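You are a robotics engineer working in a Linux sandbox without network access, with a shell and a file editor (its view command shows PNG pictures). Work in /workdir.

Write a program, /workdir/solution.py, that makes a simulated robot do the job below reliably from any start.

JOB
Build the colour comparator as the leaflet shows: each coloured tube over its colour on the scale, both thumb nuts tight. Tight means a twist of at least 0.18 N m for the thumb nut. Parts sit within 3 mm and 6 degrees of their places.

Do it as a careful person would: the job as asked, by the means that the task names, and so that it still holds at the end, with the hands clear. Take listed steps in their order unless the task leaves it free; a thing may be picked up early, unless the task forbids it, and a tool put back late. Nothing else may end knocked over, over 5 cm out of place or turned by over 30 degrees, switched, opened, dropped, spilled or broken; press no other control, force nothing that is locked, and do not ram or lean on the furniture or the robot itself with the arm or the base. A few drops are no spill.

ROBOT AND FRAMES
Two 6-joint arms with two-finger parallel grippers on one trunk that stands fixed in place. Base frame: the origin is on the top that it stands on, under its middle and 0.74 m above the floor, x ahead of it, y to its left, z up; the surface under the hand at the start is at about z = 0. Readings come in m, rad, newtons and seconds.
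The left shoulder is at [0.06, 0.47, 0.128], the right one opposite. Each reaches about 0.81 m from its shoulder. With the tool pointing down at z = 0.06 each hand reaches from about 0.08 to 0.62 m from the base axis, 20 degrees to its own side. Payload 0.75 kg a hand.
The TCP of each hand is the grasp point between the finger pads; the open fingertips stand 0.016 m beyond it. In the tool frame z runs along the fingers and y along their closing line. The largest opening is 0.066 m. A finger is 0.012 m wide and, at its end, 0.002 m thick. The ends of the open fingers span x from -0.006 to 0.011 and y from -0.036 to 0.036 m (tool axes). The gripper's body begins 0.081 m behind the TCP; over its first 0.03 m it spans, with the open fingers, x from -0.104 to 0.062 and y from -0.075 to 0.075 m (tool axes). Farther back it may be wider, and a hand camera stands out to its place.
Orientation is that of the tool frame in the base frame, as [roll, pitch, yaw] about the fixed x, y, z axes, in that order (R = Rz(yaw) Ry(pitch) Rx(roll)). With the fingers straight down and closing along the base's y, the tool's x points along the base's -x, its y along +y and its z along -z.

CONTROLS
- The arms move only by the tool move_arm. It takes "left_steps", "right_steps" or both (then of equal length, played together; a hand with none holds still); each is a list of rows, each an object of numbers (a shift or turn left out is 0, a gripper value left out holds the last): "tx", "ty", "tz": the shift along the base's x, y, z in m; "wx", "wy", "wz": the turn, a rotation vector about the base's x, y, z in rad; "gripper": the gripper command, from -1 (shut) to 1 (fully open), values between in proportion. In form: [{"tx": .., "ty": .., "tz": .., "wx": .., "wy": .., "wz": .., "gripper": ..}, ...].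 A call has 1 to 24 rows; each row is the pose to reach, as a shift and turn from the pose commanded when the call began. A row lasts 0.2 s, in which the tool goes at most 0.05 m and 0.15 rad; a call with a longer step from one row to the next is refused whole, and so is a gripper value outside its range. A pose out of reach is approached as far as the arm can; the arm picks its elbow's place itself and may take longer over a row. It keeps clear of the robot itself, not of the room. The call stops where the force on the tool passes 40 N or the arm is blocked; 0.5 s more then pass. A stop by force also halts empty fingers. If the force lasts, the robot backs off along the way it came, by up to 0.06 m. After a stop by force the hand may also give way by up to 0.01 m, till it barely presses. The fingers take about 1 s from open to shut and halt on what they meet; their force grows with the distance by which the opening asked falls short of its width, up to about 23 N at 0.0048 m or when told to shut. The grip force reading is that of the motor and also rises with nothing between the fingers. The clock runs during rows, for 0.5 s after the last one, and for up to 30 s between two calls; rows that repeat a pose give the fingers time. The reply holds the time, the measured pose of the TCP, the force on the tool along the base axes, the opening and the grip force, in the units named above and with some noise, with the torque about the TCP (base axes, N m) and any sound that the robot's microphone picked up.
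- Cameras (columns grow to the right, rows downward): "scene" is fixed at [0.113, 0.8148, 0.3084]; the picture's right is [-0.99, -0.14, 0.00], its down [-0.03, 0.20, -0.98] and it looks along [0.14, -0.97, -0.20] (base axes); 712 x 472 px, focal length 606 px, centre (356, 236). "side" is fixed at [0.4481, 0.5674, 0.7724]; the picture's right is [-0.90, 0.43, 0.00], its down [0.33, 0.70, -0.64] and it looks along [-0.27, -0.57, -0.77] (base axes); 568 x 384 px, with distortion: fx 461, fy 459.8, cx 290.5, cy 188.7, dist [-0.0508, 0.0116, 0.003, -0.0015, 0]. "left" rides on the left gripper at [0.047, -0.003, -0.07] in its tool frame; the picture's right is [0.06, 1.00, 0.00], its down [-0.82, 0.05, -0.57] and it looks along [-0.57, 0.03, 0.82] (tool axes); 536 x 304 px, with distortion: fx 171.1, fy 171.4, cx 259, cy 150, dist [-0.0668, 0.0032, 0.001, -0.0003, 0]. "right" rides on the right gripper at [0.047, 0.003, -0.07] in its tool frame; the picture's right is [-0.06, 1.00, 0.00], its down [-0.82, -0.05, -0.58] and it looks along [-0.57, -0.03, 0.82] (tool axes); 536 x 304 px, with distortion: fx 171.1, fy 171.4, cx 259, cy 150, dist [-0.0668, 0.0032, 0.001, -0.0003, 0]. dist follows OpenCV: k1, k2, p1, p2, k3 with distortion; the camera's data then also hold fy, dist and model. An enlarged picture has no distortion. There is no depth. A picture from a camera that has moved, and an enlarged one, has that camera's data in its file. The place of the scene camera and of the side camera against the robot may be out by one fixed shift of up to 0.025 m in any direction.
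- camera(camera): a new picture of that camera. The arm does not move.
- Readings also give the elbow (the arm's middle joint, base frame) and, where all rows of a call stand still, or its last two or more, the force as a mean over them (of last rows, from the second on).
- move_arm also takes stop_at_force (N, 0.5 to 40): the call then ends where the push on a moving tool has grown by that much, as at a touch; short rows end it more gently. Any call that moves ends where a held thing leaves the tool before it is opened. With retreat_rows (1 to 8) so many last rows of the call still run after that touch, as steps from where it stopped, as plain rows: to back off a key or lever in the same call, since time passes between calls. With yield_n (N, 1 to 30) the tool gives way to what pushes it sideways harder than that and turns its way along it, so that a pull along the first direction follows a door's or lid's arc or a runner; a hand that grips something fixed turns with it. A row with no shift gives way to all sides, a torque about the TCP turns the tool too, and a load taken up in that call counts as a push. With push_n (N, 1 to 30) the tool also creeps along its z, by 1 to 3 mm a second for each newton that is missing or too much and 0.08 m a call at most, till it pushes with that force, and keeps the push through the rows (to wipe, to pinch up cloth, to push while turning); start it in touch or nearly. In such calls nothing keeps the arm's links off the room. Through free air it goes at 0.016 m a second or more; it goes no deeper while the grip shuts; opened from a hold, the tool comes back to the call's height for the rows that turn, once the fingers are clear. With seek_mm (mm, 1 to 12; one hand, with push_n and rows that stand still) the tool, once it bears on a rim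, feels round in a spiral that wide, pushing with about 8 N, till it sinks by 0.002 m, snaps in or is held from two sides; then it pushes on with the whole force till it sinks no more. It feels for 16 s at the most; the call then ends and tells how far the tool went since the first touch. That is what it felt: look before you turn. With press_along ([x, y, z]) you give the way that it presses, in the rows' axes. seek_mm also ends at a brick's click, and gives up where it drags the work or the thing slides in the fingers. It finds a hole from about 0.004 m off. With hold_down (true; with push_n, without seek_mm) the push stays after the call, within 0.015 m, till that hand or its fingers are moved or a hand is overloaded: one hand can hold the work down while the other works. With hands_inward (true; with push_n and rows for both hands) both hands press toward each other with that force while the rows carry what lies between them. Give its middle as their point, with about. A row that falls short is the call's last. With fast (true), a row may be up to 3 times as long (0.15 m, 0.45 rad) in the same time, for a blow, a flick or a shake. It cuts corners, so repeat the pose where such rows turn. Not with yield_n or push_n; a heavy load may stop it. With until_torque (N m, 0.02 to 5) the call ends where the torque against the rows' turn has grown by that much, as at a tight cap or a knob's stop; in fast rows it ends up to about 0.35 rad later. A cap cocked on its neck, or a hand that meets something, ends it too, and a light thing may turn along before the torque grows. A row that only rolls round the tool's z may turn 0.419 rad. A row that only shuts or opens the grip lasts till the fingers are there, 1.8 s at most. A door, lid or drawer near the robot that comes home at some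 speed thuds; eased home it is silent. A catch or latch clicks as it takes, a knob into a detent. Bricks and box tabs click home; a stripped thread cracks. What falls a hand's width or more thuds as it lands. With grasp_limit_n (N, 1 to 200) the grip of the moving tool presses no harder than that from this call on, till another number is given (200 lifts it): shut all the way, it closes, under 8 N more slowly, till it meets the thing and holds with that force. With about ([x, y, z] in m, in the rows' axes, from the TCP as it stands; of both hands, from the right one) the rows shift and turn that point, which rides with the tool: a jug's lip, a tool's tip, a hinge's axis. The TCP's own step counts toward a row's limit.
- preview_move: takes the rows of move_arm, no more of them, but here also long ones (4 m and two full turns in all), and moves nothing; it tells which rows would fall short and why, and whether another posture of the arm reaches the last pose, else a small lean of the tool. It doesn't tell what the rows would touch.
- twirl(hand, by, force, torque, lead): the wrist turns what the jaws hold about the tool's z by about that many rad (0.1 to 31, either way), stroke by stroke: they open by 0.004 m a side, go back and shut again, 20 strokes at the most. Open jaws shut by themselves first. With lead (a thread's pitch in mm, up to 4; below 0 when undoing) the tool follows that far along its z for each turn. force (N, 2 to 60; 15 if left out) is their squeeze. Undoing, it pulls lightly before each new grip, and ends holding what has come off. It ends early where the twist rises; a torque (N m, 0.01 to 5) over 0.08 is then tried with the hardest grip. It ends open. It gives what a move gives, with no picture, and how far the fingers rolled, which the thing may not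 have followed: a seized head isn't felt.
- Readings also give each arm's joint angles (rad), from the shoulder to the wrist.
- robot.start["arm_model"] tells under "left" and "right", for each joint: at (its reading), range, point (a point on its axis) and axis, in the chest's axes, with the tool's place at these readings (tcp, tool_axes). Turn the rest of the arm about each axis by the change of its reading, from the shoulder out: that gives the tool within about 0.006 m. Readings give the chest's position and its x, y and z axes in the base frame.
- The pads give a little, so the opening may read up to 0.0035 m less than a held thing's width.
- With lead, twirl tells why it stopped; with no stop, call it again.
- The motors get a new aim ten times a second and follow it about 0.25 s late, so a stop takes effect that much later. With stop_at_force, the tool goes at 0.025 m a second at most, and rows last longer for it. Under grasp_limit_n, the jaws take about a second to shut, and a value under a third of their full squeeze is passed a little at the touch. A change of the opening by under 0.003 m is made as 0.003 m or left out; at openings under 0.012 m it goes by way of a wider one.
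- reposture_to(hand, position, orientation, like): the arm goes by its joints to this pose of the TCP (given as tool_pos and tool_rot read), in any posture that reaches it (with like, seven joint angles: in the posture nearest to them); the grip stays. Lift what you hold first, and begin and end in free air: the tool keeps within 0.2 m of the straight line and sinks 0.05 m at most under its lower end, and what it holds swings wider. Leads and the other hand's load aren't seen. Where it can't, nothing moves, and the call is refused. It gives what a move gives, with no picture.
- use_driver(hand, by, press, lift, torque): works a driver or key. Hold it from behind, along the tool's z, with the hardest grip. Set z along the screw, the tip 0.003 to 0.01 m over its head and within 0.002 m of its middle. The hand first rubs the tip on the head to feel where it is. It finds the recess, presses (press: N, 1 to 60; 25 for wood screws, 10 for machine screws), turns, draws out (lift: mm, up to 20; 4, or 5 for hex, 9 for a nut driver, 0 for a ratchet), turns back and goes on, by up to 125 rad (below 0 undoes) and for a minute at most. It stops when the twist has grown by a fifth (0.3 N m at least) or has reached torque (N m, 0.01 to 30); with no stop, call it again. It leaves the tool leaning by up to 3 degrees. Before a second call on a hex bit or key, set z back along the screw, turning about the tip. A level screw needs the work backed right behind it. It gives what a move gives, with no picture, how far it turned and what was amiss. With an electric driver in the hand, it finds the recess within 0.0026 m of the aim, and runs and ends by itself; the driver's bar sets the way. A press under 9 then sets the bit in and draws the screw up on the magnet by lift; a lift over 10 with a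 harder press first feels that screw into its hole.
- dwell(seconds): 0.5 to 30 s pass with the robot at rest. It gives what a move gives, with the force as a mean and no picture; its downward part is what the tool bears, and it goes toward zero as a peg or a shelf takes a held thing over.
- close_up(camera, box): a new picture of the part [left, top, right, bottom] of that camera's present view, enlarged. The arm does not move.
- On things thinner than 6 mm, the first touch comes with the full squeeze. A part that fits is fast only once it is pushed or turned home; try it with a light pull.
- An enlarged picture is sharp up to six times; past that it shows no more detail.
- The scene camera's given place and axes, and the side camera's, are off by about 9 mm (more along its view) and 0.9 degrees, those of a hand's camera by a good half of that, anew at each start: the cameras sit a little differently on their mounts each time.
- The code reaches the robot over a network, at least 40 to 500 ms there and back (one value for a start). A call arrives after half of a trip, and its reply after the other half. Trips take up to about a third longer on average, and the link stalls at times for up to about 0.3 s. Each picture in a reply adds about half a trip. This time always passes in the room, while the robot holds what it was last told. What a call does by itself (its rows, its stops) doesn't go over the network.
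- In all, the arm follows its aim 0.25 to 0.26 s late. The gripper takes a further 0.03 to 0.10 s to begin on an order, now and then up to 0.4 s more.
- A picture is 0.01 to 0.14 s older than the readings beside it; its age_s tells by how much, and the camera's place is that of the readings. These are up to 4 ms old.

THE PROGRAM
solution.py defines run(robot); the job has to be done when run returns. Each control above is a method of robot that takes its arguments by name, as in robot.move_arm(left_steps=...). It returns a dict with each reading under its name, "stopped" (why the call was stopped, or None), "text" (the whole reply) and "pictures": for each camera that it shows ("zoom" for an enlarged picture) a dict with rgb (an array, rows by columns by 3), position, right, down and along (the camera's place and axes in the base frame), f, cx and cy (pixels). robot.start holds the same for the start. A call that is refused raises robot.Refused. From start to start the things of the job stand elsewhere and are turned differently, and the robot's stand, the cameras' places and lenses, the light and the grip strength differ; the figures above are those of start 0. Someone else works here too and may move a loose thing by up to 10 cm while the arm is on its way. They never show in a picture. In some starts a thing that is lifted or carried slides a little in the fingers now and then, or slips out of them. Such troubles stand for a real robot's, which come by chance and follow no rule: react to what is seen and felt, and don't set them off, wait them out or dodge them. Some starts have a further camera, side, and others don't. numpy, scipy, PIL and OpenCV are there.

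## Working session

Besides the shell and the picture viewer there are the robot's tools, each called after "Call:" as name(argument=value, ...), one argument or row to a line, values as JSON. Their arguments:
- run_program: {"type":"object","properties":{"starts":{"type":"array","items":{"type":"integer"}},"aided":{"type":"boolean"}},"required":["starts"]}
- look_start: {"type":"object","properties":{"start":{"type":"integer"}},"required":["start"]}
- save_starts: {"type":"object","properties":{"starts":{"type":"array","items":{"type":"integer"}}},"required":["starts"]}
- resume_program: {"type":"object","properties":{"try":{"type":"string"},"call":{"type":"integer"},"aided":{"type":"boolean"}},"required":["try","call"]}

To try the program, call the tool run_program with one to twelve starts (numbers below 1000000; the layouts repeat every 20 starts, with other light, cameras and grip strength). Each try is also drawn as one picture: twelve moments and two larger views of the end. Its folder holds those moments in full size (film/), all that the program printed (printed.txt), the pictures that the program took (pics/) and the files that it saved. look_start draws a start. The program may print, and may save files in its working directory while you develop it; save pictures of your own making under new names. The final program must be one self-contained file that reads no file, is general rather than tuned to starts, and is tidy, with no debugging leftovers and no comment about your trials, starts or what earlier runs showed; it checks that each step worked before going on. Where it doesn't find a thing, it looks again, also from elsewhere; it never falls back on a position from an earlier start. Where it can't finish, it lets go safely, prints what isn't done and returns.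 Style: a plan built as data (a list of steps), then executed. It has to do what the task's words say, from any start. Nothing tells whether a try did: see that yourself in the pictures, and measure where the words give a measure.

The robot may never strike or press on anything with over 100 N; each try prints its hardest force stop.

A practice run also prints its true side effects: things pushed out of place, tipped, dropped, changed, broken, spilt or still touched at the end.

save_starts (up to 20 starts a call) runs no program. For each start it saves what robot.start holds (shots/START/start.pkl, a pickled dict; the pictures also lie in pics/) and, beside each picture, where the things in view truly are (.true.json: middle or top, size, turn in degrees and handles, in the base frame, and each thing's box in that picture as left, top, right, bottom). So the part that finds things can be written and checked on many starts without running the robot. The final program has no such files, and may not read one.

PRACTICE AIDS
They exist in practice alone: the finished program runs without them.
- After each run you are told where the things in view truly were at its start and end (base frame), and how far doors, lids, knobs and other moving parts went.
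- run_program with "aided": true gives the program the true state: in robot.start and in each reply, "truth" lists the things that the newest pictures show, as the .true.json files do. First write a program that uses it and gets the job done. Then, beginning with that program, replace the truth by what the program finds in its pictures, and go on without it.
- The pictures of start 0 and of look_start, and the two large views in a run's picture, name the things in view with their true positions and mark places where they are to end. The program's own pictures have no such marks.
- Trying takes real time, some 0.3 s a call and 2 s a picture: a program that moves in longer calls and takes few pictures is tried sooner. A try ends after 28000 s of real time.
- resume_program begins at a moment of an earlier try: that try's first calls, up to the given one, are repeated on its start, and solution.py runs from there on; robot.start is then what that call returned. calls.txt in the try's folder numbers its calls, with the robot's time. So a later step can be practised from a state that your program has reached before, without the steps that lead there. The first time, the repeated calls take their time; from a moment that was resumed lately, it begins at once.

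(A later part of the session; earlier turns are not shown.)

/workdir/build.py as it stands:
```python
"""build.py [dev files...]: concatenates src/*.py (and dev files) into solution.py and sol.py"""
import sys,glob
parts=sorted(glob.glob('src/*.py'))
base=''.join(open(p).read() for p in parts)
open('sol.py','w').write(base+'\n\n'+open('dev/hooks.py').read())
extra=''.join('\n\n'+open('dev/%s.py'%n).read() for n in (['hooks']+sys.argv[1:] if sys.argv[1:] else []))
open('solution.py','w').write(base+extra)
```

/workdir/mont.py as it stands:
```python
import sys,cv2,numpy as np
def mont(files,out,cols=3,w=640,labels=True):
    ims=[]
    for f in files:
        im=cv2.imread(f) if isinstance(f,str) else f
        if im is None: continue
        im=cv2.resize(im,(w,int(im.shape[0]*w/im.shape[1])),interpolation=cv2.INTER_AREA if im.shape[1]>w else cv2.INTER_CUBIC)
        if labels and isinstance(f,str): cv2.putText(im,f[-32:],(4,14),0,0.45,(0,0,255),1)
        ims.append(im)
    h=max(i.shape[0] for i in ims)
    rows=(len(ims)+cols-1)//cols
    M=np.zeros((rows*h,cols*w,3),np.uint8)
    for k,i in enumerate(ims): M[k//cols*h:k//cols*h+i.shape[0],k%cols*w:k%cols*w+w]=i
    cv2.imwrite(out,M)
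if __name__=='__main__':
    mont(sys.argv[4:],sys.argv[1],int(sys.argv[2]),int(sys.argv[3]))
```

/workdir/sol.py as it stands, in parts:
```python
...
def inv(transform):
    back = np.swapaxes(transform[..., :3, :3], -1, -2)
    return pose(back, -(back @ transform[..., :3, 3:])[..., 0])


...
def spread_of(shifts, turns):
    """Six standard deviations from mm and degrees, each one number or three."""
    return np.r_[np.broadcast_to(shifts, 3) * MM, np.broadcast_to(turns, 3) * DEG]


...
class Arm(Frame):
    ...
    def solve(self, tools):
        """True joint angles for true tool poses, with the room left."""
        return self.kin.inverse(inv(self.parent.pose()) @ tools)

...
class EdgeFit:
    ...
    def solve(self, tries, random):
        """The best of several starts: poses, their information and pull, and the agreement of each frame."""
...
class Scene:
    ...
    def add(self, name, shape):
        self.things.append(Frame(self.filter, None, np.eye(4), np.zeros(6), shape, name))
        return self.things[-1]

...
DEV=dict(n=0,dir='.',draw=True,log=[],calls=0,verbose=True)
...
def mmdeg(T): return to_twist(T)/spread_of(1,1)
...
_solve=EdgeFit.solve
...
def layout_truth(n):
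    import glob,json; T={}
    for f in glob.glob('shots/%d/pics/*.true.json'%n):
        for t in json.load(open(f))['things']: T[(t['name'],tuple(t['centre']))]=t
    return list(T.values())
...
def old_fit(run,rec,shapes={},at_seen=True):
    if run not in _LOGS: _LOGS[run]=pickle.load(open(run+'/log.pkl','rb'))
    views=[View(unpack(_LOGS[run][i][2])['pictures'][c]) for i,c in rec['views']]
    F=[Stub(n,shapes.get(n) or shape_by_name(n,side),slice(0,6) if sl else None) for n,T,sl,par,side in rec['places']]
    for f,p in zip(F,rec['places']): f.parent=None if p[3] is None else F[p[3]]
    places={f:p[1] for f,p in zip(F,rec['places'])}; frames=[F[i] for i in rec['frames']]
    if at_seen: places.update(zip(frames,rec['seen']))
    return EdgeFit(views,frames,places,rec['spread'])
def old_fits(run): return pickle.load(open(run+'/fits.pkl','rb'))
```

```bash
cd /workdir && cat dev/hooks.py dev/main.py dev/fake.py nt.sh fakeall.sh pic.py
```

```text
# ======== dev hooks
import pickle, time, os, traceback
np.set_printoptions(precision=2,suppress=True,linewidth=200)
DEV=dict(n=0,dir='.',draw=True,log=[],calls=0,verbose=True)
def note(*a):
    s=' '.join(str(x) for x in a); open(DEV['dir']+'/notes.txt','a').write('[%d] %s\n'%(DEV['calls'],s))
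def mmdeg(T): return to_twist(T)/spread_of(1,1)
class Recorder:
    def __init__(s,robot): s.r=robot; s.start=robot.start; s.Refused=robot.Refused; s.truth={}; s.keep(robot.start); DEV['log'].append(('start',{},robot.start)); [p.update(tag=(0,c)) for c,p in robot.start['pictures'].items()]
    def keep(s,r):
        if r.get('truth') is not None: s.last_truth=r['truth']
    def __getattr__(s,name):
        f=getattr(s.r,name)
        def call(**k):
            r=f(**k); DEV['calls']+=1; s.keep(r)
            for c,p in r.get('pictures',{}).items(): p['tag']=(DEV['calls'],c)
            r2=dict(r); r2['pictures']={c:{**p,'rgb':cv2.imencode('.png',p['rgb'])[1]} for c,p in r.get('pictures',{}).items()}
            DEV['log'].append((name,k,r2)); return r
        return call
    def save(s): pickle.dump(DEV['log'],open(DEV['dir']+'/log.pkl','wb')); pickle.dump(DEV.get('fits'),open(DEV['dir']+'/fits.pkl','wb'))
def overlay(view,items,k=2,gamma=0.75):
    im=cv2.resize((255*(view.image[:,:,::-1]/255)**gamma).astype(np.uint8),None,fx=k,fy=k,interpolation=cv2.INTER_CUBIC)
    for place,edges in items:
        px,n,rows,tol=view.edge_rows(place,*edges)
        if not len(px): continue
        off,st=view.nearest_edges(px,n,2.5*tol)
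        for u,o,w,t in zip(px,off,st,tol):
            cv2.circle(im,tuple(((u+.5)*k*16-8).astype(int)),18,(0,255,0) if w>0 and abs(o)<t else (0,0,255),-1,cv2.LINE_AA,4)
    return im
def wire(view,im,place,shape,k=2,col=(255,0,255)):
    X=apply(place,shape.skin if len(shape.skin) else shape.corners); ok=view.shows(X)
    for u in view.project(X[ok]): cv2.circle(im,tuple(((u+.5)*k).astype(int)),2,col,-1)
_vinit=View.__init__
def vinit(self,p): _vinit(self,p); self.tag=p.get('tag')
View.__init__=vinit
_solve=EdgeFit.solve
def solve_dbg(self,tries,random):
    t=time.process_time(); out=_solve(self,tries,random); seen,info,pull,ag=out
    tw=np.concatenate([to_twist(inv(self.places[f])@T) for f,T in zip(self.frames,seen)]); DEV['n']+=1
    note('fit %d'%DEV['n'],'%.1fs'%(time.process_time()-t),' | '.join('%s %.2f/%.2f/%d d%s'%(f.name,*a,np.round(tw[b]/spread_of(1,1),1)) for f,a,b in zip(self.frames,ag,self.blocks)))
    F=list(self.places); DEV.setdefault('fits',[]).append(dict(n=DEV['n'],call=DEV['calls'],views=[v.tag for v in self.views],spread=self.spread,frames=[F.index(f) for f in self.frames],seen=seen,ag=ag,
        places=[(f.name,self.places[f],f.slots is not None,F.index(f.parent) if f.parent in F else None,float(f.shape.centre[1])) for f in F]))
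    if DEV['draw']:
        E=self.edges(tw); ims=[cv2.resize(overlay(v,list(zip(seen,E))),(1072,608)) for v in self.views]
        if len(ims)%2 and len(ims)>1: ims.append(ims[0]*0)
        M=ims[0] if len(ims)==1 else np.vstack([np.hstack(ims[i:i+2]) for i in range(0,len(ims),2)])
        cv2.imwrite(DEV['dir']+'/fit%03d.jpg'%DEV['n'],M,[cv2.IMWRITE_JPEG_QUALITY,88])
    return out
EdgeFit.solve=solve_dbg
def true_frame(t): return pose(turn(2,t['yaw']*DEG),(t['centre'][0],t['centre'][1],t['foot_top_z'][0]))
def truths(T,name): return [t for t in T if t['name']==name]
class FakeRobot:
    class Refused(Exception): pass
    def __init__(s,n): s.start=pickle.load(open('shots/%d/start.pkl'%n,'rb'))
def layout_truth(n):
    import glob,json; T={}
    for f in glob.glob('shots/%d/pics/*.true.json'%n):
        for t in json.load(open(f))['things']: T[(t['name'],tuple(t['centre']))]=t
    return list(T.values())
def unpack(r):
    return {**r,'pictures':{c:{**p,'rgb':p['rgb'] if p['rgb'].ndim==3 else cv2.imdecode(p['rgb'],1)} for c,p in r.get('pictures',{}).items()}}
class Replay:
    class Refused(Exception): pass
    def __init__(s,run): s.L=pickle.load(open(run+'/log.pkl','rb')); s.start=s.L[0][2]; s.i=0
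    def __getattr__(s,name):
        def call(**k):
            s.i+=1
            if s.i>=len(s.L) or s.L[s.i][0]!=name: raise SystemExit('replay ends at %d: %s'%(s.i,name))
            return unpack(s.L[s.i][2])
        return call
class Stub:
    def __init__(s,name,shape,slots): s.name,s.shape,s.slots,s.parent=name,shape,slots,None
    rides_on=Frame.rides_on
_SH={}
def shape_by_name(name,side=0):
    key=(name,side>0 if name=='finger' else 0)
    if key not in _SH:
        _SH[key]=(finger_shape(1 if side>0 else -1) if name=='finger' else palm_shape() if name in('left','right') else link_shape(300,35) if name=='limb' else stand_shape([(0.06,0.47,0.128),(0.06,-0.47,0.128)]) if name in('','stand')
          else tube_shape(CELL_LENGTH) if 'cell' in name else tube_shape(TUBE_LENGTH) if 'tube' in name else globals()[name.split()[-1]+'_shape']())
    return _SH[key]
_LOGS={}
def old_fit(run,rec,shapes={},at_seen=True):
    if run not in _LOGS: _LOGS[run]=pickle.load(open(run+'/log.pkl','rb'))
    views=[View(unpack(_LOGS[run][i][2])['pictures'][c]) for i,c in rec['views']]
    F=[Stub(n,shapes.get(n) or shape_by_name(n,side),slice(0,6) if sl else None) for n,T,sl,par,side in rec['places']]
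    for f,p in zip(F,rec['places']): f.parent=None if p[3] is None else F[p[3]]
    places={f:p[1] for f,p in zip(F,rec['places'])}; frames=[F[i] for i in rec['frames']]
    if at_seen: places.update(zip(frames,rec['seen']))
    return EdgeFit(views,frames,places,rec['spread'])
def old_fits(run): return pickle.load(open(run+'/fits.pkl','rb'))
def guarded(body):
    def run(robot):
        R=Recorder(robot)
        try: body(R)
        except Exception: print(traceback.format_exc()[-900:])
        R.save(); print('calls',DEV['calls'],'cpu %.0f'%time.process_time())
    return run
def true_list(S):
    T={}
    for _,_,r in DEV['log']:
        for t in r.get('truth') or []: T[(t['name'],tuple(np.round(t['centre'],2)) if t['name']=='thumb nut' else 0)]=t
    return list(T.values())
_read_scale=Job.read_scale
def read_scale(S):
    _read_scale(S); T=true_list(S)
    for thing,name in ((S.leaflet,'leaflet'),(S.block,'comparator block'),(S.rack,'red standard tube'),(S.rest,'top bar'),(S.nuts[0],'thumb nut'),(S.nuts[1],'thumb nut')):
        e=[mmdeg(inv(true_frame(t))@thing.pose())[[0,1,5]] for t in truths(T,name)]
        note('found',thing.name,thing.position()[:2],min(e,key=lambda e:np.hypot(*e[:2])) if e else '')
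PLAN[2]=Step(PLAN[2].goal,read_scale)
run=guarded(run)
"""kinematic stand-in for the robot: no pictures; looks succeed at once"""
import sys; sys.path.insert(0,'.')
import solution as M
from solution import *
from scipy.spatial.transform import Rotation as Ro
class Sim:
    class Refused(Exception): pass
    def __init__(s,n):
        s.start=pickle.load(open('shots/%d/start.pkl'%n,'rb')); s.n=n; s.r={k:v for k,v in s.start.items() if k not in('pictures','arm_model','truth')}; s.rows=0; s.width=0.0
        s.cmd={h:pose(Ro.from_euler('xyz',s.r[h+'_tool_rot']).as_matrix(),s.r[h+'_tool_pos']) for h in('left','right')}
    def out(s):
        for h,T in s.cmd.items(): s.r[h+'_tool_pos']=T[:3,3].tolist(); s.r[h+'_tool_rot']=Ro.from_matrix(T[:3,:3]).as_euler('xyz').tolist()
        return dict(s.r)
    def move_arm(s,**k):
        for h in s.cmd:
            if h+'_steps' in k:
                prev=np.zeros(6); assert len(k[h+'_steps'])<=24
                for row in k[h+'_steps']:
                    x=np.array([row[a] for a in('tx','ty','tz','wx','wy','wz')]); s.rows+=1
                    assert np.linalg.norm(x[:3]-prev[:3])<0.05 and (Ro.from_rotvec(x[3:])*Ro.from_rotvec(prev[3:]).inv()).magnitude()<0.15,(x,prev); prev=x
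                    if 'gripper' in row: s.r[h+'_finger_gap']=0.033*(row['gripper']+1) or s.width
                T=s.cmd[h]; s.cmd[h]=pose(Ro.from_rotvec(x[3:]).as_matrix()@T[:3,:3],T[:3,3]+x[:3])
        return s.out()
    def reposture_to(s,hand,position,orientation,like):
        s.cmd[hand]=pose(Ro.from_euler('xyz',orientation).as_matrix(),position); return s.out()
M.Arm.SAG=0; M.Arm.FRICTION=np.zeros(6)
M.Scene.look=lambda self,arm,frames,*a,**k:list(frames)
M.Scene.photograph=lambda *a,**k:[None]
M.Scene.register=lambda self,arm,views,frames,*a,**k:list(frames)
M.Scene.fit=lambda self,arm,views,frames,*a:(0,0,0,np.ones((1,3)))
DEV['dir']=os.environ.get('FD','v')
def run_down(self,arm,nut,seat,first,last):
    self.centre_on(arm,nut); nut.put(seat.holder,seat.local,np.zeros(6))
M.Handler.run_down=run_down; M.Handler.pull_tight=lambda *a:None
LEAF=pickle.load(open('dev/leaflets.pkl','rb'))
def candidates(S,thing,sought):
    T=layout_truth(S.robot.r.n)
    if thing is S.leaflet: return [LEAF[S.robot.r.n]]
    t=truths(T,{'comparator block':'comparator block','tube rack':'red standard tube','parts rest':'top bar','thumb nut':'thumb nut'}[thing.name])[S.nuts.index(thing) if thing in S.nuts else 0]
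    return [on_table(*t['centre'][:2],t['yaw']*DEG)]
M.Surveyor.candidates=candidates
def read_colours(S,holder,patches,side):
    target=apply(holder.pose(),np.mean(patches,(0,1))*MM); arm=S.nearer_arm(target); S.park(S.other(arm))
    side=holder.pose()[:3,:3]@side; S.go_to_view(arm,target,[holder],side=side); d=arm.camera.position()-target
    note('VIEW',holder.name,'%.0f'%(np.arccos(d@side/np.linalg.norm(d))/DEG))
    return dict(zip(HUES,range(7) if holder is S.block else (4,0,7,2,5,1,3)))
M.Surveyor.read_colours=read_colours
_pick=M.Handler.pick
def pick(self,arm,part,grasp):
    self.robot.r.width=(part.kind.width-1.2)*MM; _pick(self,arm,part,grasp)
M.Handler.pick=pick
def persist(S,action,part):
    try: action()
    except Trouble as e:
        note('TROUBLE',e)
        if any(a.held for a in S.arms): raise
        S.lost.append(part)
M.Job.persist=persist
if __name__=='__main__':
    open(DEV['dir']+'/notes.txt','w')
    for n in map(int,sys.argv[1:]):
        note('#### layout',n); s=Sim(n); M.run(s); print(n,'rows',s.rows)
#!/bin/bash
# nt.sh run from-pattern to-pattern: compact notes
sed -n "/$2/,/$3/p" runs/$1/notes.txt | sed -E 's/ +/ /g; s/\[ /[/g; s/ \]/]/g; s/-0\.( |\])/0\1/g; s/ 0\.( |\])/ 0\1/g' | cut -c1-${4:-170}
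#!/bin/bash
export OMP_NUM_THREADS=1 OPENBLAS_NUM_THREADS=1
mkdir -p v/f0 v/f1
a=(); b=(); i=0; for n in "$@"; do if ((i++%2)); then b+=($n); else a+=($n); fi; done
FD=v/f0 python3 dev/fake.py ${a[@]} > v/f0/out.txt 2>&1 & FD=v/f1 python3 dev/fake.py ${b[@]} > v/f1/out.txt 2>&1; wait
grep -h -A12 -E 'Traceback|Stopped|File' v/f?/out.txt
python3 - <<'PY'
import re
for d in('v/f0','v/f1'):
    out=''
    for l in open(d+'/notes.txt'):
        l=l.split('] ',1)[1].strip()
        if l.startswith('####'): out+='\n'+l.split()[-1]+':'
        elif l.startswith('=='):
            w=l.split(); out+=' %s/%s%s/%s'%(w[1][:3],w[2][0].upper(),w[6] if w[6]!='0' else '',w[4])
            if w[1] in('screen','top_bar'): out+='@'+l.split('[')[1].split()[0]
        elif l.startswith('TROUBLE'): out+=' !!'+l[8:]+'!!'
        elif l.startswith('tighten'): out+=' T'+l[8].upper()+('' if '-2.8 2.8' in l else l.split('roll')[1])
        elif l.startswith('VIEW'): out+=' v'+l.split()[-1]
        elif l.startswith('relay'): out+=' RELAY'
    print(out)
PY
"""pic.py run cols width call[,call...]: montage of the pictures returned by these calls (a-b ranges take zooms only)"""
import sys,pickle,cv2,numpy as np
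from mont import mont
L=pickle.load(open('runs/'+sys.argv[1]+'/log.pkl','rb')); ims=[]
for a in sys.argv[4].split(','):
    idx=[i for i in range(int(a.split('-')[0]),int(a.split('-')[1])+1) if i<len(L) and L[i][0]=='close_up'] if '-' in a else [int(a)]
    for i in idx:
        for c,p in L[i][2]['pictures'].items():
            im=np.ascontiguousarray((p['rgb'] if p['rgb'].ndim==3 else cv2.imdecode(p['rgb'],1))[:,:,::-1]); cv2.putText(im,str(i),(4,20),0,0.7,(0,0,255),2); ims.append(im)
mont(ims,'v/a.png',int(sys.argv[2]),int(sys.argv[3]))
```

```bash
cd /workdir && ls runs/ runs/019* | head -60; for d in runs/019*; do echo $d; done; ls tries 2>/dev/null | head
```

```text
runs/:
002_start1
003_start9
004_start9
005_start4
006_start4
007_start4
008_start1
008_start16
009_start9
010_start9
011_start9
012_start9
013_start9
014_start9
015_start9
016_start9
017_start9
018_start20
018_start21
018_start22
018_start23
018_start24
018_start25
018_start26
018_start27
018_start28
018_start29
019_start40
019_start41
019_start42
019_start43

runs/019_start40:
calls.txt
film
film.png
fit001.jpg
fit002.jpg
fit003.jpg
fit004.jpg
fit005.jpg
fit006.jpg
fit007.jpg
fit008.jpg
fit009.jpg
fit010.jpg
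fit011.jpg
fit012.jpg
fit013.jpg
fit014.jpg
fit015.jpg
fit016.jpg
fit017.jpg
fit018.jpg
fit019.jpg
fit020.jpg
fit021.jpg
fit022.jpg
fit023.jpg
runs/019_start40
runs/019_start41
runs/019_start42
runs/019_start43
```

```bash
cd /workdir && for s in 42 43; do echo "#### $s"; grep -E "STEP|TROUBLE|twists|stroke|tighten|seated|==" runs/019_start$s/notes.txt | sed -E 's/ +/ /g' | cut -c1-190; done
```

```text
#### 42
[0] STEP find the kit on the bench
[61] STEP tell the tubes apart
[69] STEP read the colour scale
[72] STEP stand the screen in its slot
[72] == screen right strain 1.7 tilt 0 at [ 2. 0. 53.]
[135] seated [-1.23 0.12 -0.68 -0.25 0.17 0.06]
[135] STEP put the red tube over its colour
[135] == red_tube left strain 2.7 tilt 30 at [-2.27 0. 71.36]
[184] seated [ 0.36 0.49 -1.21 -0.31 0.19 -0. ]
[184] STEP put the orange tube over its colour
[184] == orange_tube left strain 2.6 tilt 30 at [-2.27 0. 71.36]
[223] seated [ 0.06 1.16 -0.86 -0.3 0.33 0. ]
[223] STEP put the yellow tube over its colour
[223] == yellow_tube left strain 2.2 tilt 15 at [-0.14 0. 70.78]
[260] seated [-0.27 -0.39 -1.65 -0.38 -0.16 -0. ]
[260] STEP put the green tube over its colour
[260] == green_tube left strain 1.8 tilt 15 at [-0.14 0. 70.78]
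[297] seated [ 0.82 0.49 -1.29 -0.45 -0.06 -0. ]
[297] STEP put the teal tube over its colour
[297] == teal_tube left strain 1.7 tilt 15 at [-0.14 0. 70.78]
[334] seated [ 0.14 0.29 -1.05 -0.39 0.36 -0. ]
[334] STEP put the blue tube over its colour
[334] == blue_tube left strain 1.6 tilt 15 at [-0.14 0. 70.78]
[371] seated [ 0.91 -0.31 -1.34 -0.26 -0.12 -0. ]
[371] STEP put the purple tube over its colour
[371] == purple_tube left strain 1.5 tilt 0 at [ 2. 0. 69.]
[408] seated [-0.17 -0.06 -0.05 -0.11 -0.02 0. ]
[408] STEP lay the top bar on the posts
[408] == top_bar right strain 1.3 tilt 0 at [ 2. 0. 12.]
[475] seated [-1.31 -0.66 -0.54 0.26 0.13 0.09]
[475] STEP set a thumb nut on the left stud
[475] == thumb_nut right strain 1.7 tilt 0 at [ 2. 0. 19.5]
[515] seated [-0.01 0.45 -0.62 0.07 -0.07 0. ]
[515] STEP screw the left thumb nut tight
[515] tighten right roll -2.8 2.8
[528] stroke turned 5.6 height 5.1 0.06 None
[534] stroke turned 11.2 height 4.6 0.0 None
[544] stroke turned 16.8 height 3.9 0.02 None
[550] stroke turned 22.4 height 3.2 0.01 None
[560] stroke turned 28.0 height 2.2 0.0 None
[566] stroke turned 33.6 height 1.4 0.03 None
[572] stroke turned 38.2 height 0.6 0.0 stopped in row 18 (right hand): the torque grew by the amount asked; the commanded pose is now the measured one
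[590] twists [ 0. 0. -0.06 -0.03 0.01 0.12 0.15 0.17 0.23 0.29] friction 0.015
[596] seated [ 0.03 -0.48 -0.23 0.34 -0.4 0. ]
[596] STEP set a thumb nut on the right stud
[596] == thumb_nut right strain 2.0 tilt 15 at [-0.14 0. 21.28]
[636] seated [ 0.38 0.16 -2.08 -0.07 0.03 -0. ]
[636] STEP screw the right thumb nut tight
[636] tighten left roll -2.8 2.8
[649] stroke turned 5.6 height 3.2 0.04 None
[659] stroke turned 11.2 height 2.7 0.0 None
[669] stroke turned 16.8 height 1.7 0.01 None
[679] stroke turned 22.4 height 0.8 0.05 None
[693] stroke turned 27.9 height -0.1 0.07 None
[703] stroke turned 33.5 height -1.1 0.07 None
[709] stroke turned 38.2 height -1.6 -0.06 stopped in row 18 (left hand): the torque grew by the amount asked; the commanded pose is now the measured one
[736] twists [ 0. 0. 0.1 0.12 0.1 0.07 0.07 0.07 0.07 -0.14 -0.04 -0.02 0.03 0.09 0.2 0.2 0.24 0.26 0.26] friction 0.045
[742] seated [ 0.4 0.3 -2.79 0.18 0. -0. ]
[742] TROUBLE the thumb nut does not sit in its place
[751] tighten left roll -2.8 2.8
[767] stroke turned 1.0 height -2.5 -0.12 stopped in row 2 (left hand): the torque grew by the amount asked; the commanded pose is now the measured one
[779] twists [0. 0. 0.24 0.33] friction 0.06
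[785] seated [ 0.37 0.26 -2.23 0.23 0.06 0. ]
[785] STEP put a long cell in at TEST
[785] == long_cell left strain 0.7 tilt 15 at [ -0.14 0. 117.78]
[831] seated [-0.18 0.66 -0.52 -0.2 0.01 -0. ]
[831] STEP put a long cell in at BLANK
[831] == long_cell left strain 0.8 tilt 15 at [ -0.14 0. 117.78]
[872] seated [ 0.52 -0.04 -0.57 -0.04 0.33 0. ]
[872] STEP take the hands clear
#### 43
[0] STEP find the kit on the bench
[61] STEP tell the tubes apart
[69] STEP read the colour scale
[72] STEP stand the screen in its slot
[72] == screen right strain 1.7 tilt 0 at [ 2. 0. 53.]
[142] seated [ 0.21 -0.24 1.19 -0.38 0.03 -0.08]
[142] STEP put the red tube over its colour
[142] == red_tube left strain 2.1 tilt 15 at [-0.14 0. 70.78]
[191] seated [ 0.54 0.29 -1.3 0.13 -0.06 -0. ]
[191] STEP put the orange tube over its colour
[191] == orange_tube left strain 2.2 tilt 15 at [-0.14 0. 70.78]
[238] seated [ 0.49 0.06 -1.49 0.06 -0.09 -0. ]
[238] STEP put the yellow tube over its colour
[238] == yellow_tube left strain 2.5 tilt 15 at [-0.14 0. 70.78]
[290] seated [ 0.6 -0.08 -1.54 -0.01 -0.03 0. ]
[290] STEP put the green tube over its colour
[290] == green_tube left strain 2.3 tilt 15 at [-0.14 0. 70.78]
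[327] seated [-0.12 -0.88 -1.82 -0.06 -0.05 -0. ]
[327] STEP put the teal tube over its colour
[327] == teal_tube left strain 2.3 tilt 15 at [-0.14 0. 70.78]
[384] seated [ 0.16 -0.7 -1.61 0.11 -0.04 -0. ]
[384] STEP put the blue tube over its colour
[384] == blue_tube left strain 2.8 tilt 15 at [-0.14 0. 70.78]
[441] seated [-0.55 -0.26 -1.07 -0.06 -0.15 0. ]
[441] STEP put the purple tube over its colour
[441] == purple_tube left strain 2.8 tilt 15 at [-0.14 0. 70.78]
[483] seated [-0.26 0.41 -1.1 0.03 0.13 0. ]
[483] STEP lay the top bar on the posts
[483] == top_bar right strain 1.2 tilt 0 at [-2. 0. 12.]
[488] TROUBLE the top bar is not where it was
[495] == top_bar right strain 1.2 tilt 0 at [-2. 0. 12.]
[678] TROUBLE the top bar did not go in
[846] TROUBLE the top bar did not go in
[963] seated [-0.28 -0.81 -0.55 -0.01 -0.18 0. ]
[963] STEP set a thumb nut on the left stud
[963] == thumb_nut right strain 2.5 tilt 15 at [-0.14 0. 21.28]
[1060] seated [-0.68 -0.38 0.27 0.52 0.16 -0. ]
[1060] STEP screw the left thumb nut tight
[1060] tighten left roll -2.8 2.8
[1077] stroke turned 5.6 height 3.8 0.05 None
[1083] stroke turned 11.2 height 2.8 0.05 None
[1093] stroke turned 16.8 height 1.9 0.02 None
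[1099] stroke turned 22.4 height 1.2 0.03 None
[1105] stroke turned 28.0 height 0.3 0.05 None
[1111] stroke turned 33.5 height -0.5 0.01 None
[1125] stroke turned 38.3 height -1.1 -0.08 stopped in row 18 (left hand): the torque grew by the amount asked; the commanded pose is now the measured one
[1146] twists [ 0. 0. 0.1 0.12 0.13 0.1 -0.08 -0.07 -0.06 0. -0.01 0.11 0.14 0.14 0.21 0.27 0.27] friction 0.04
[1152] seated [-0.25 -0.68 -2.18 -0.04 -0.02 0. ]
[1152] STEP set a thumb nut on the right stud
[1152] == thumb_nut right strain 1.8 tilt 0 at [ 2. 0. 19.5]
[1196] TROUBLE the comparator block is not where it was
[1232] seated [-0.06 0.08 -2.15 0.55 -0.11 -0. ]
[1232] STEP screw the right thumb nut tight
[1232] tighten right roll -2.8 2.8
[1245] stroke turned 5.6 height 4.2 0.04 None
[1251] stroke turned 11.2 height 3.6 0.01 None
[1261] stroke turned 16.8 height 2.6 -0.01 None
[1271] stroke turned 22.4 height 1.5 0.01 None
[1277] stroke turned 28.0 height 0.9 0.07 None
[1287] stroke turned 33.6 height -0.0 0.08 None
[1297] stroke turned 38.1 height -0.9 -0.1 stopped in row 16 (right hand): the torque grew by the amount asked; the commanded pose is now the measured one
[1306] twists [0. 0. 0.23 0.27 0.27] friction 0.025
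[1312] seated [ 0.41 -0.34 -1.74 0.03 0.03 -0. ]
[1312] STEP put a long cell in at TEST
[1312] == long_cell left strain 1.3 tilt 30 at [ -2.27 0. 118.36]
[1359] seated [-0.81 -0.34 0. 0.64 -0.04 0.02]
[1359] STEP put a long cell in at BLANK
[1359] == long_cell right strain 2.7 tilt 45 at [ -4.24 0. 117.68]
[1398] seated [-0.27 0.18 1.58 0.25 0.49 -0. ]
[1398] STEP take the hands clear
```

```bash
cd /workdir && ./nt.sh 019_start43 'STEP lay the top bar' 'did not go in' 200 | head -90
```

```text
[483] STEP lay the top bar on the posts
[483] == top_bar right strain 1.2 tilt 0 at [-2. 0 12.]
[488] fit 155 0.1s parts rest 1.00/1.00/25 d[0.7 2.5 0.1 0.1 0 -0.1] | top bar 0.39/0.10/173 d[0.9 2.6 0.2 0.1 0 -0.2]
[488] fit 156 0.0s parts rest 0.88/0.88/26 d[0.5 2.1 0.1 0.2 -0.1 0.1]
[488] TROUBLE the top bar is not where it was
[495] fit 157 0.3s parts rest 0.31/0.17/102 d[0 3.5 0.1 -0.1 0 -0.1] | top bar 0.97/0.94/540 d[0.2 3.5 0.2 -0.1 0 -0.1]
[495] confirm parts rest [0.64]
[495] fit 158 0.5s parts rest 0.31/0.17/102 d[0 3.5 0.2 -0.1 0 -0.1] | top bar 0.97/0.94/540 d[0.2 3.5 0.2 -0.1 0 -0.1]
[495] fit 159 0.0s top bar 0.97/0.94/532 d[0.2 3.5 0.2 -0.1 0 -0.1]
[495] == top_bar right strain 1.2 tilt 0 at [-2. 0 12.]
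[499] fit 160 0.1s parts rest 0.19/0.12/26 d[0.6 0.4 0.1 0 0 0] | top bar 0.98/0.97/174 d[0.5 0.4 0.1 0 0 0]
[499] fit 161 0.0s top bar 0.98/0.97/174 d[0.5 0.4 0.1 0 0 0]
[502] fit 162 0.1s parts rest 0.22/0.19/23 d[-0.3 -0.2 0.1 0 0 0.] | top bar 0.98/0.99/173 d[-0.3 -0.2 0.2 0 0. 0.1]
[502] fit 163 0.0s top bar 0.98/0.99/173 d[-0.3 -0.2 0.2 0 0. 0.1]
[503] grasp err [0.37 -1.72 0.17 -0.04 0.1 -0.08]
[504] gap 29.4 33.3
[507] fit 164 0.0s top bar 0.99/0.96/161 d[-0.1 0.1 -0.5 0 0.1 -0.1]
[507] in hand [-0.59 -0.05 -0.85 0.02 -0.15 0.04] gap 29.4
[512] fit 165 0.0s comparator block 0.00/0.00/0 d[0. 0 0. 0 0. 0]
[516] fit 166 0.1s comparator block 0.64/0.62/474 d[0.2 0.4 0 0 0.1 0]
[516] fit 167 0.0s top bar 0.93/0.92/364 d[-1. -0.2 -0.7 0.5 -0.2 -0.1]
[516] miss (0, 0, 36, 1.5) [-0.97 -1.66 0.11 -0.98 -0.95 0.5] lean 0.5
[518] miss (0, 0, 25, 1.5) [-0.27 1.53 -0.56 -0.29 0.77 0.26] lean 0.2
[519] fit 168 0.0s comparator block 0.00/0.00/0 d[0. 0 0. 0 0. 0]
[523] fit 169 0.1s comparator block 0.64/0.34/517 d[0.4 0.3 0.4 0 -0.1 0]
[523] fit 170 0.0s top bar 0.96/0.88/419 d[1.1 -0.1 0.5 0.1 -0.2 -0.1]
[523] miss (0, 0, 25, 1.5) [0.7 1.55 -0.47 0.66 0.4 0.84] lean 0.3
[525] miss (0, 0, 25, 1.5) [0.27 -0.9 -1.44 0.26 -0.12 -1.14] lean 0.1
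[526] fit 171 0.0s comparator block 0.00/0.00/0 d[0. 0 0. 0 0. 0]
[530] fit 172 0.1s comparator block 0.61/0.24/522 d[0.4 0.4 0.6 0 0 0.1]
[530] fit 173 0.0s top bar 0.98/0.99/416 d[-0.1 0.2 1.2 0 -0.1 -0.1]
[530] miss (0, 0, 25, 1.5) [-0.02 -0.66 -0.77 -0.04 -0.23 0] lean 0.2
[532] fit 174 0.0s comparator block 0.00/0.00/0 d[0. 0 0. 0 0. 0]
[536] fit 175 0.1s comparator block 0.55/0.22/534 d[0.3 0.3 0.6 0 0 0.]
[536] fit 176 0.0s top bar 0.96/0.94/445 d[0 0.1 0.6 0.1 0.9 -0.1]
[536] miss (0, 0, 17.5, 1.5) [-0.44 -0.07 2.68 -0.36 0.18 -1.65] lean 0.9
[538] fit 177 0.0s comparator block 0.92/0.61/25 d[0 -0.2 0.1 0 0 0]
[542] fit 178 0.1s comparator block 0.45/0.16/511 d[0.1 0.3 0.4 0 0.1 -0.1]
[542] fit 179 0.4s comparator block 0.53/0.23/511 d[1.8 1.4 0.4 0.1 -0.1 1.]
[542] fit 180 0.1s top bar 0.19/0.15/454 d[0. -0.1 -0.8 0 -0.5 0]
[542] fit 181 0.0s top bar 0.89/0.84/424 d[0.1 0.2 -0.7 0 3.8 0]
[542] miss (0, 0, 7, 0.5) [-1.85 1.05 10.49 -2.34 -3.32 -7.67] lean 3.9
[545] miss (0, 0, 25, 1.5) [0.51 -0.05 -0.69 0.5 0.06 -0.34] lean 0.1
[546] fit 182 0.0s comparator block 0.00/0.00/0 d[0. 0 0. 0 0. 0]
[550] fit 183 0.1s comparator block 0.59/0.28/527 d[0.2 0.1 0.5 0.1 0 0]
[550] fit 184 0.0s top bar 0.95/0.93/404 d[0.1 -0.1 1.9 0.1 -0.7 -0.1]
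[550] miss (0, 0, 25, 1.5) [0.55 -0.1 -0.6 0.43 -0.17 3.07] lean 0.8
[552] fit 185 0.0s comparator block 0.00/0.00/0 d[0. 0 0. 0 0. 0]
[556] fit 186 0.1s comparator block 0.56/0.26/538 d[0.3 0.1 0.5 0.1 -0.1 0.1]
[556] fit 187 0.0s top bar 0.96/0.93/439 d[-0.2 0.1 0.3 0.1 0.9 0]
[556] miss (0, 0, 17.5, 1.5) [-0.2 0.93 3.57 -0.13 -1.03 -1.33] lean 1.0
[558] fit 188 0.0s comparator block 0.00/0.00/0 d[0. 0 0. 0 0. 0]
[562] fit 189 0.1s comparator block 0.56/0.28/550 d[0.2 0.1 0.5 0.1 -0.1 0.1]
[562] fit 190 0.0s top bar 0.97/0.94/442 d[-0.2 0.1 0.6 0 -1.3 0]
[562] miss (0, 0, 7, 0.5) [-0.83 0.78 14.36 -0.84 -1.07 13.88] lean 0.1
[565] miss (0, 0, 25, 1.5) [0 -0.71 0.39 0 -1.04 0.16] lean 0.1
[566] fit 191 0.0s comparator block 0.00/0.00/0 d[0. 0 0. 0 0. 0]
[570] fit 192 0.1s comparator block 0.55/0.33/528 d[0.1 0.1 0.4 0.1 -0.1 0.1]
[570] fit 193 0.0s top bar 0.97/0.96/416 d[0.2 0 0.4 0 0 -0.1]
[570] miss (0, 0, 25, 1.5) [0.22 -0.62 0.7 0.22 -1.17 0.53] lean 0.0
[572] fit 194 0.0s comparator block 0.00/0.00/0 d[0. 0 0. 0 0. 0]
[576] fit 195 0.1s comparator block 0.56/0.31/535 d[0.2 0.2 0.5 0 -0.1 0.1]
[576] fit 196 0.0s top bar 0.95/0.93/437 d[-0.1 0 0.1 0 0.7 -0.1]
[576] miss (0, 0, 17.5, 1.5) [-0.67 -0.4 4.21 -0.6 -0.8 -0.12] lean 0.9
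[578] fit 197 0.0s comparator block 0.00/0.00/0 d[0. 0 0. 0 0. 0]
[582] fit 198 0.1s comparator block 0.55/0.28/544 d[0.2 0.1 0.5 0 -0.1 0.1]
[582] fit 199 0.0s top bar 0.96/0.99/440 d[-0.1 0.1 0.8 0 -1.1 0]
[582] miss (0, 0, 7, 0.5) [-1.08 -0.51 14.78 -1.07 -0.81 14.13] lean 0.2
[585] miss (0, 0, 25, 1.5) [0.12 1.26 -0.2 0.12 0.41 -0.33] lean 0.1
[586] fit 200 0.0s comparator block 0.00/0.00/0 d[0. 0 0. 0 0. 0]
[590] fit 201 0.1s comparator block 0.55/0.28/526 d[0.1 0.1 0.4 0.1 -0.1 0.1]
[590] fit 202 0.0s top bar 0.97/0.97/414 d[0.3 0 -0.4 0.1 -0.2 0]
[590] miss (0, 0, 25, 1.5) [0.41 1.32 -0.99 0.4 0.36 -0.4] lean 0.1
[592] fit 203 0.0s comparator block 0.00/0.00/0 d[0. 0 0. 0 0. 0]
[596] fit 204 0.1s comparator block 0.53/0.28/532 d[0.1 0.1 0.4 0 -0.1 0.1]
[596] fit 205 0.0s top bar 0.96/0.94/426 d[-0.1 0.1 0.5 0 1. 0]
[596] miss (0, 0, 17.5, 1.5) [-0.77 1.14 4.27 -0.68 0.14 -0.72] lean 1.1
[598] fit 206 0.0s comparator block 0.00/0.00/0 d[0. 0 0. 0 0. 0]
[602] fit 207 0.1s comparator block 0.54/0.21/543 d[0.1 0.1 0.5 0 -0.2 0.1]
[602] fit 208 0.0s top bar 0.96/0.96/432 d[0 0.1 0.3 0 -1.2 0]
[602] miss (0, 0, 7, 0.5) [-1.33 1.03 14.96 -1.33 0.2 14.28] lean 0.2
[605] miss (0, 0, 25, 1.5) [-0.17 0.62 -0.98 -0.2 -0.32 -0.14] lean 0.2
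[606] fit 209 0.0s comparator block 0.00/0.00/0 d[0. 0 0. 0 0. 0]
[610] fit 210 0.1s comparator block 0.56/0.29/529 d[0.1 0.1 0.4 0.1 -0.1 0.1]
[610] fit 211 0.0s top bar 0.96/0.95/413 d[0.1 -0.1 -0.1 0 -0.1 0]
[610] miss (0, 0, 25, 1.5) [-0.05 0.6 -1.32 -0.09 -0.49 -0.15] lean 0.3
[612] fit 212 0.0s comparator block 0.00/0.00/0 d[0. 0 0. 0 0. 0]
[616] fit 213 0.1s comparator block 0.55/0.26/536 d[0.1 0.1 0.4 0 -0.1 0.1]
[616] fit 214 0.0s top bar 0.96/0.96/429 d[-0.4 0 0.1 0 1.1 0]
[616] miss (0, 0, 17.5, 1.5) [-0.83 0.93 4.37 -0.75 -0.22 -0.78] lean 1.1
```

```bash
cd /workdir && python3 mont.py v/a.png 1 1600 runs/019_start43/fit192.jpg runs/019_start43/fit155.jpg; echo
```

```text
(no output)
```

View /workdir/v/a.png

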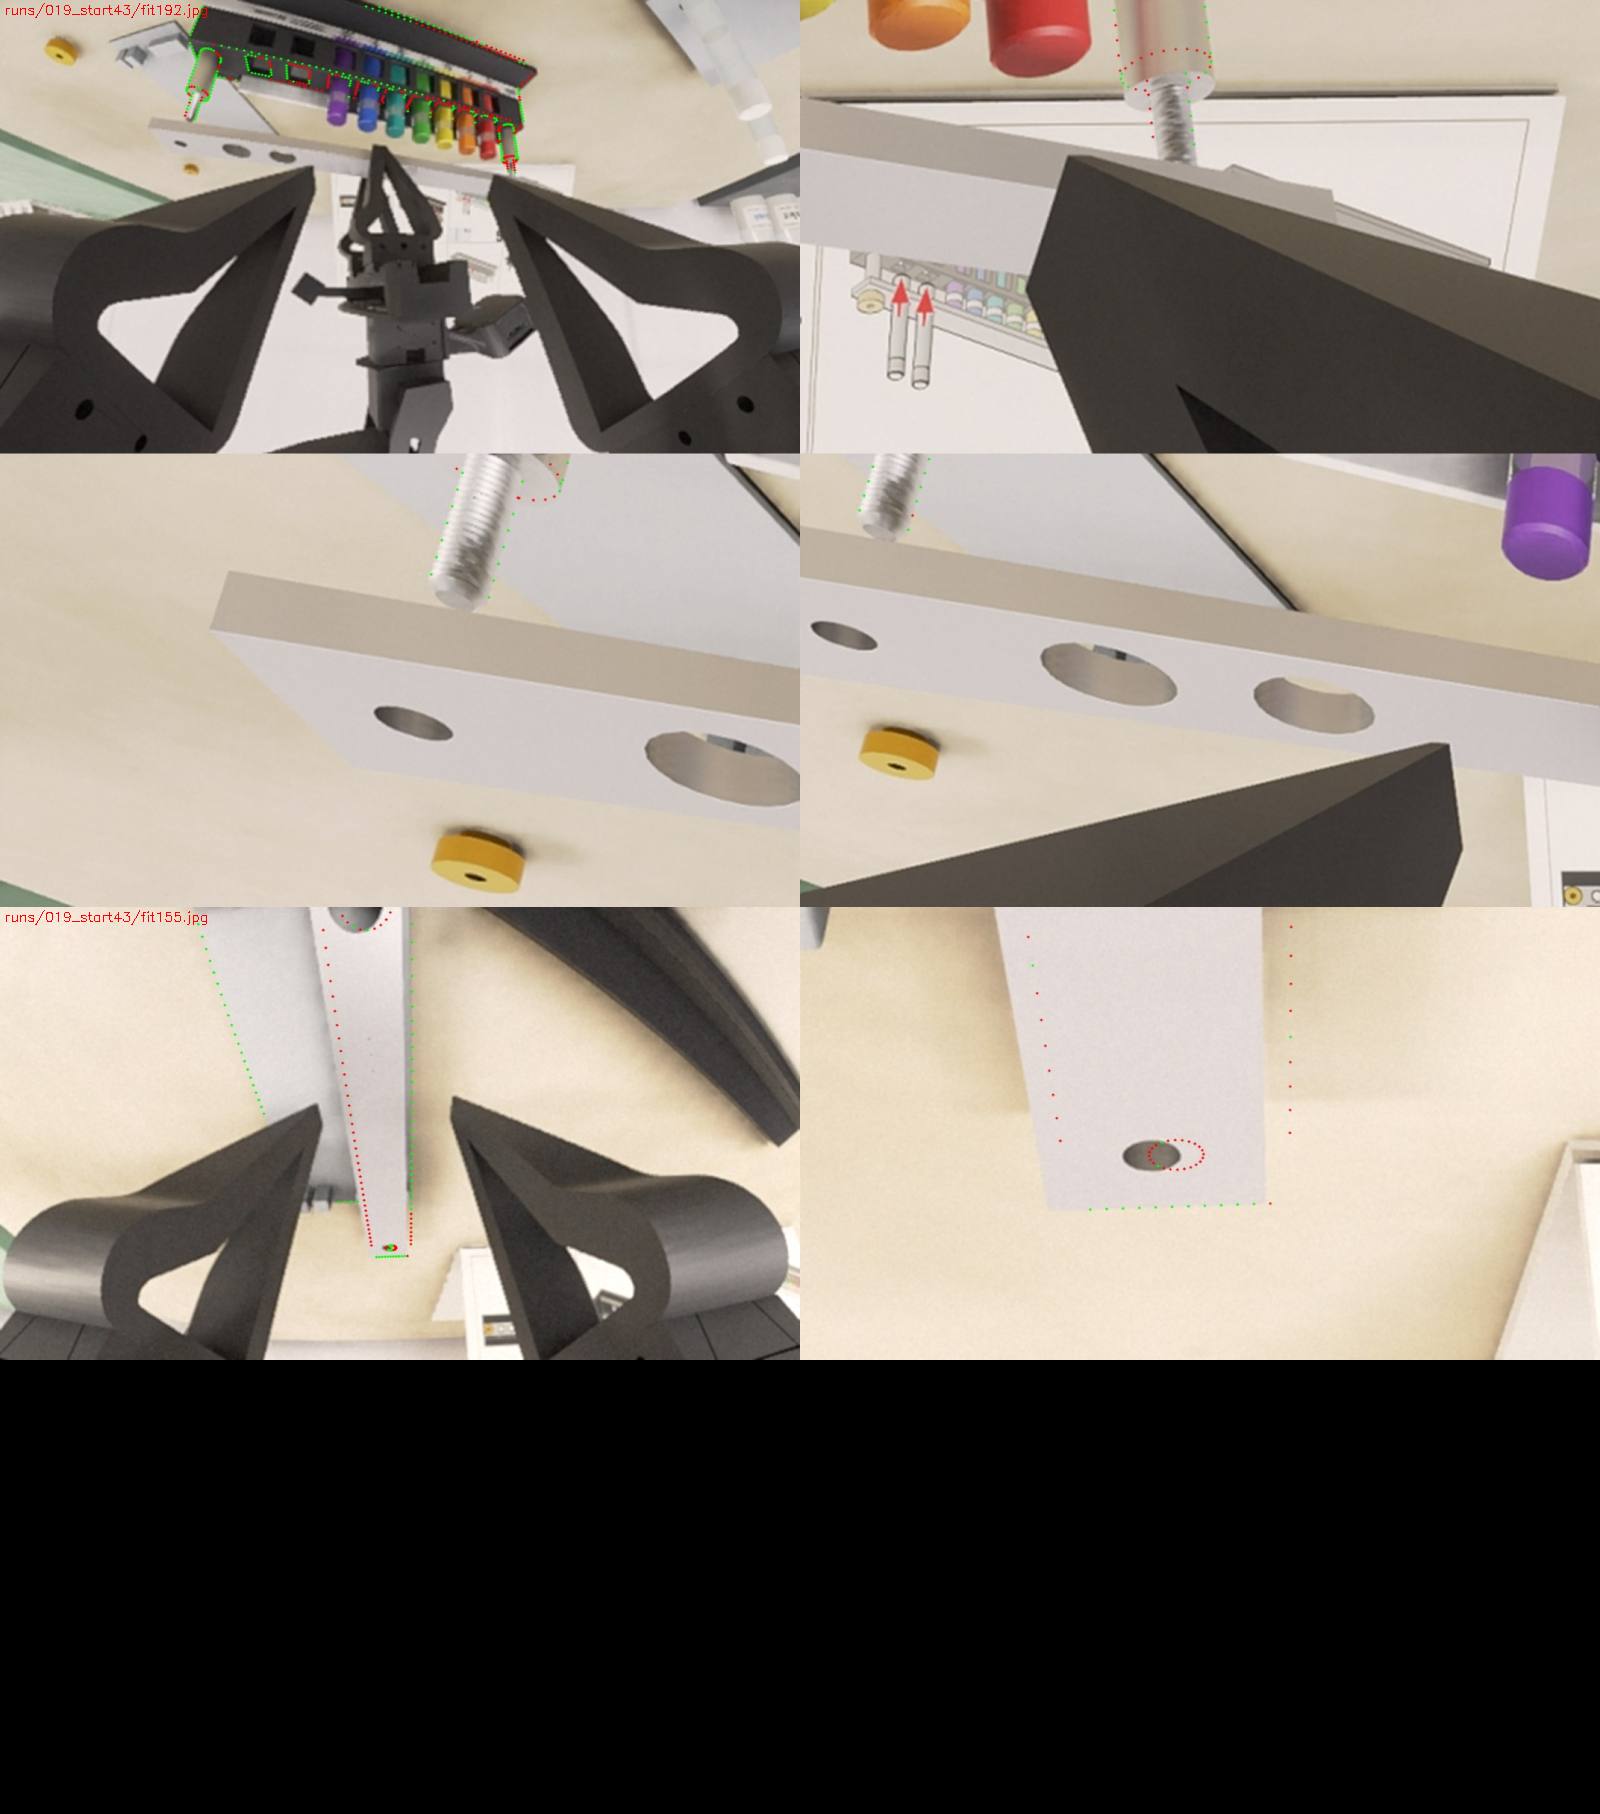

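```bash
cd /workdir && cat > t7.py <<'EOF'
import sys
from sol import *
DEV['draw']=False; DEV['dir']='v'
run=sys.argv[1]; F=old_fits(run)
for n in map(int,sys.argv[2:]):
    rec=[r for r in F if r['n']==n][0]
    ef=old_fit(run,rec)
    print(n,'prior sd',np.sqrt(np.diag(rec['spread']))/np.tile(spread_of(1,1),len(rec['frames'])),rec['ag'].ravel())
    ef.spread=np.diag(np.tile(spread_of(3,1),len(rec['frames']))**2)
    seen,info,pull,ag=_solve(ef,20,np.random.default_rng(0)) if False else ef.solve(20,np.random.default_rng(0))
    for f,T,a in zip(ef.frames,seen,ag): print('  ',f.name,a,mmdeg(inv(ef.places[f])@T))
EOF
python3 build.py main; OMP_NUM_THREADS=1 python3 t7.py runs/019_start43 166 192 157 155
```

```text
166 prior sd [1.35 1.02 1.14 0.16 0.21 0.21] [  0.64   0.62 474.  ]
   comparator block [  0.65   0.57 452.  ] [-0.04 -0.18 -0.25 -0.2   0.18  0.17]
192 prior sd [0.14 0.16 0.14 0.09 0.09 0.1 ] [  0.55   0.33 528.  ]
   comparator block [  0.68   0.53 521.  ] [-1.47 -1.21  3.09 -0.21  0.09 -0.84]
157 prior sd [7.15 7.12 0.91 0.21 0.22 2.51 7.16 7.11 0.94 0.29 0.22 2.51] [  0.31   0.17 102.     0.97   0.94 540.  ]
   parts rest [  0.88   0.61 112.  ] [-3.8  -0.51 -9.52 -0.6   0.24  0.15]
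   top bar [  0.97   0.94 540.  ] [-0.02 -0.05  0.   -0.57 -0.02 -0.  ]
155 prior sd [1.25 1.09 0.78 0.2  0.2  0.25 1.23 1.06 0.81 0.28 0.2  0.25] [  1.     1.    25.     0.39   0.1  173.  ]
   parts rest [ 1.  1. 59.] [-0.33 -0.2   0.25  0.03 -0.16 -0.07]
   top bar [  0.98   0.99 174.  ] [-0.53  3.34  0.   -0.11 -0.11  0.03]
```

```bash
cd /workdir && cat > t8.py <<'EOF'
from sol import *
import collections
S=collections.defaultdict(set)
for n in range(20):
    for t in layout_truth(n):
        S[t['name']].add((tuple(np.round(t.get('size',[0]),4)),tuple(np.round(t['foot_top_z'],4))))
for k,v in S.items(): print(k,v if len(v)<4 else (len(v),list(v)[:3]))
print(layout_truth(3)[0])
EOF
python3 t8.py | cut -c1-400; python3 mont.py v/a.png 1 1600 runs/019_start43/fit166.jpg runs/019_start43/fit157.jpg
```

```text
comparator block {((np.float64(0.3), np.float64(0.076), np.float64(0.114)), (np.float64(0.0), np.float64(0.115)))}
red standard tube {((np.float64(0.016), np.float64(0.016), np.float64(0.07)), (np.float64(0.005), np.float64(0.075)))}
orange standard tube {((np.float64(0.016), np.float64(0.016), np.float64(0.07)), (np.float64(0.005), np.float64(0.075)))}
yellow standard tube {((np.float64(0.016), np.float64(0.016), np.float64(0.07)), (np.float64(0.005), np.float64(0.075)))}
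green standard tube {((np.float64(0.016), np.float64(0.016), np.float64(0.07)), (np.float64(0.005), np.float64(0.075)))}
teal standard tube {((np.float64(0.016), np.float64(0.016), np.float64(0.07)), (np.float64(0.005), np.float64(0.075)))}
blue standard tube {((np.float64(0.016), np.float64(0.016), np.float64(0.07)), (np.float64(0.005), np.float64(0.075)))}
purple standard tube {((np.float64(0.016), np.float64(0.016), np.float64(0.07)), (np.float64(0.005), np.float64(0.075)))}
long sample cell {((np.float64(0.016), np.float64(0.016), np.float64(0.118)), (np.float64(0.005), np.float64(0.123)))}
milky screen {((np.float64(0.23), np.float64(0.003), np.float64(0.05)), (np.float64(0.004), np.float64(0.054)))}
top bar {((np.float64(0.294), np.float64(0.03), np.float64(0.008)), (np.float64(0.014), np.float64(0.022)))}
thumb nut {((np.float64(0.026), np.float64(0.026), np.float64(0.015)), (np.float64(0.0), np.float64(0.015)))}
tube block {((np.float64(0.15), np.float64(0.164), np.float64(0.027)), (np.float64(0.0), np.float64(0.027)))}
leaflet {((np.float64(0.42), np.float64(0.193), np.float64(0.265)), (np.float64(0.0), np.float64(0.265)))}
parts rest {((np.float64(0.2), np.float64(0.085), np.float64(0.02)), (np.float64(0.0), np.float64(0.02)))}
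sample bottle {((np.float64(0.062), np.float64(0.062), np.float64(0.135)), (np.float64(0.0), np.float64(0.135)))}
{'name': 'comparator block', 'centre': [0.279, -0.042, 0.057], 'size': [0.3, 0.076, 0.114], 'yaw': -118.0, 'tilt': 0, 'foot_top_z': [0.0, 0.115], 'box': [-36, -53, 173, 98]}
```

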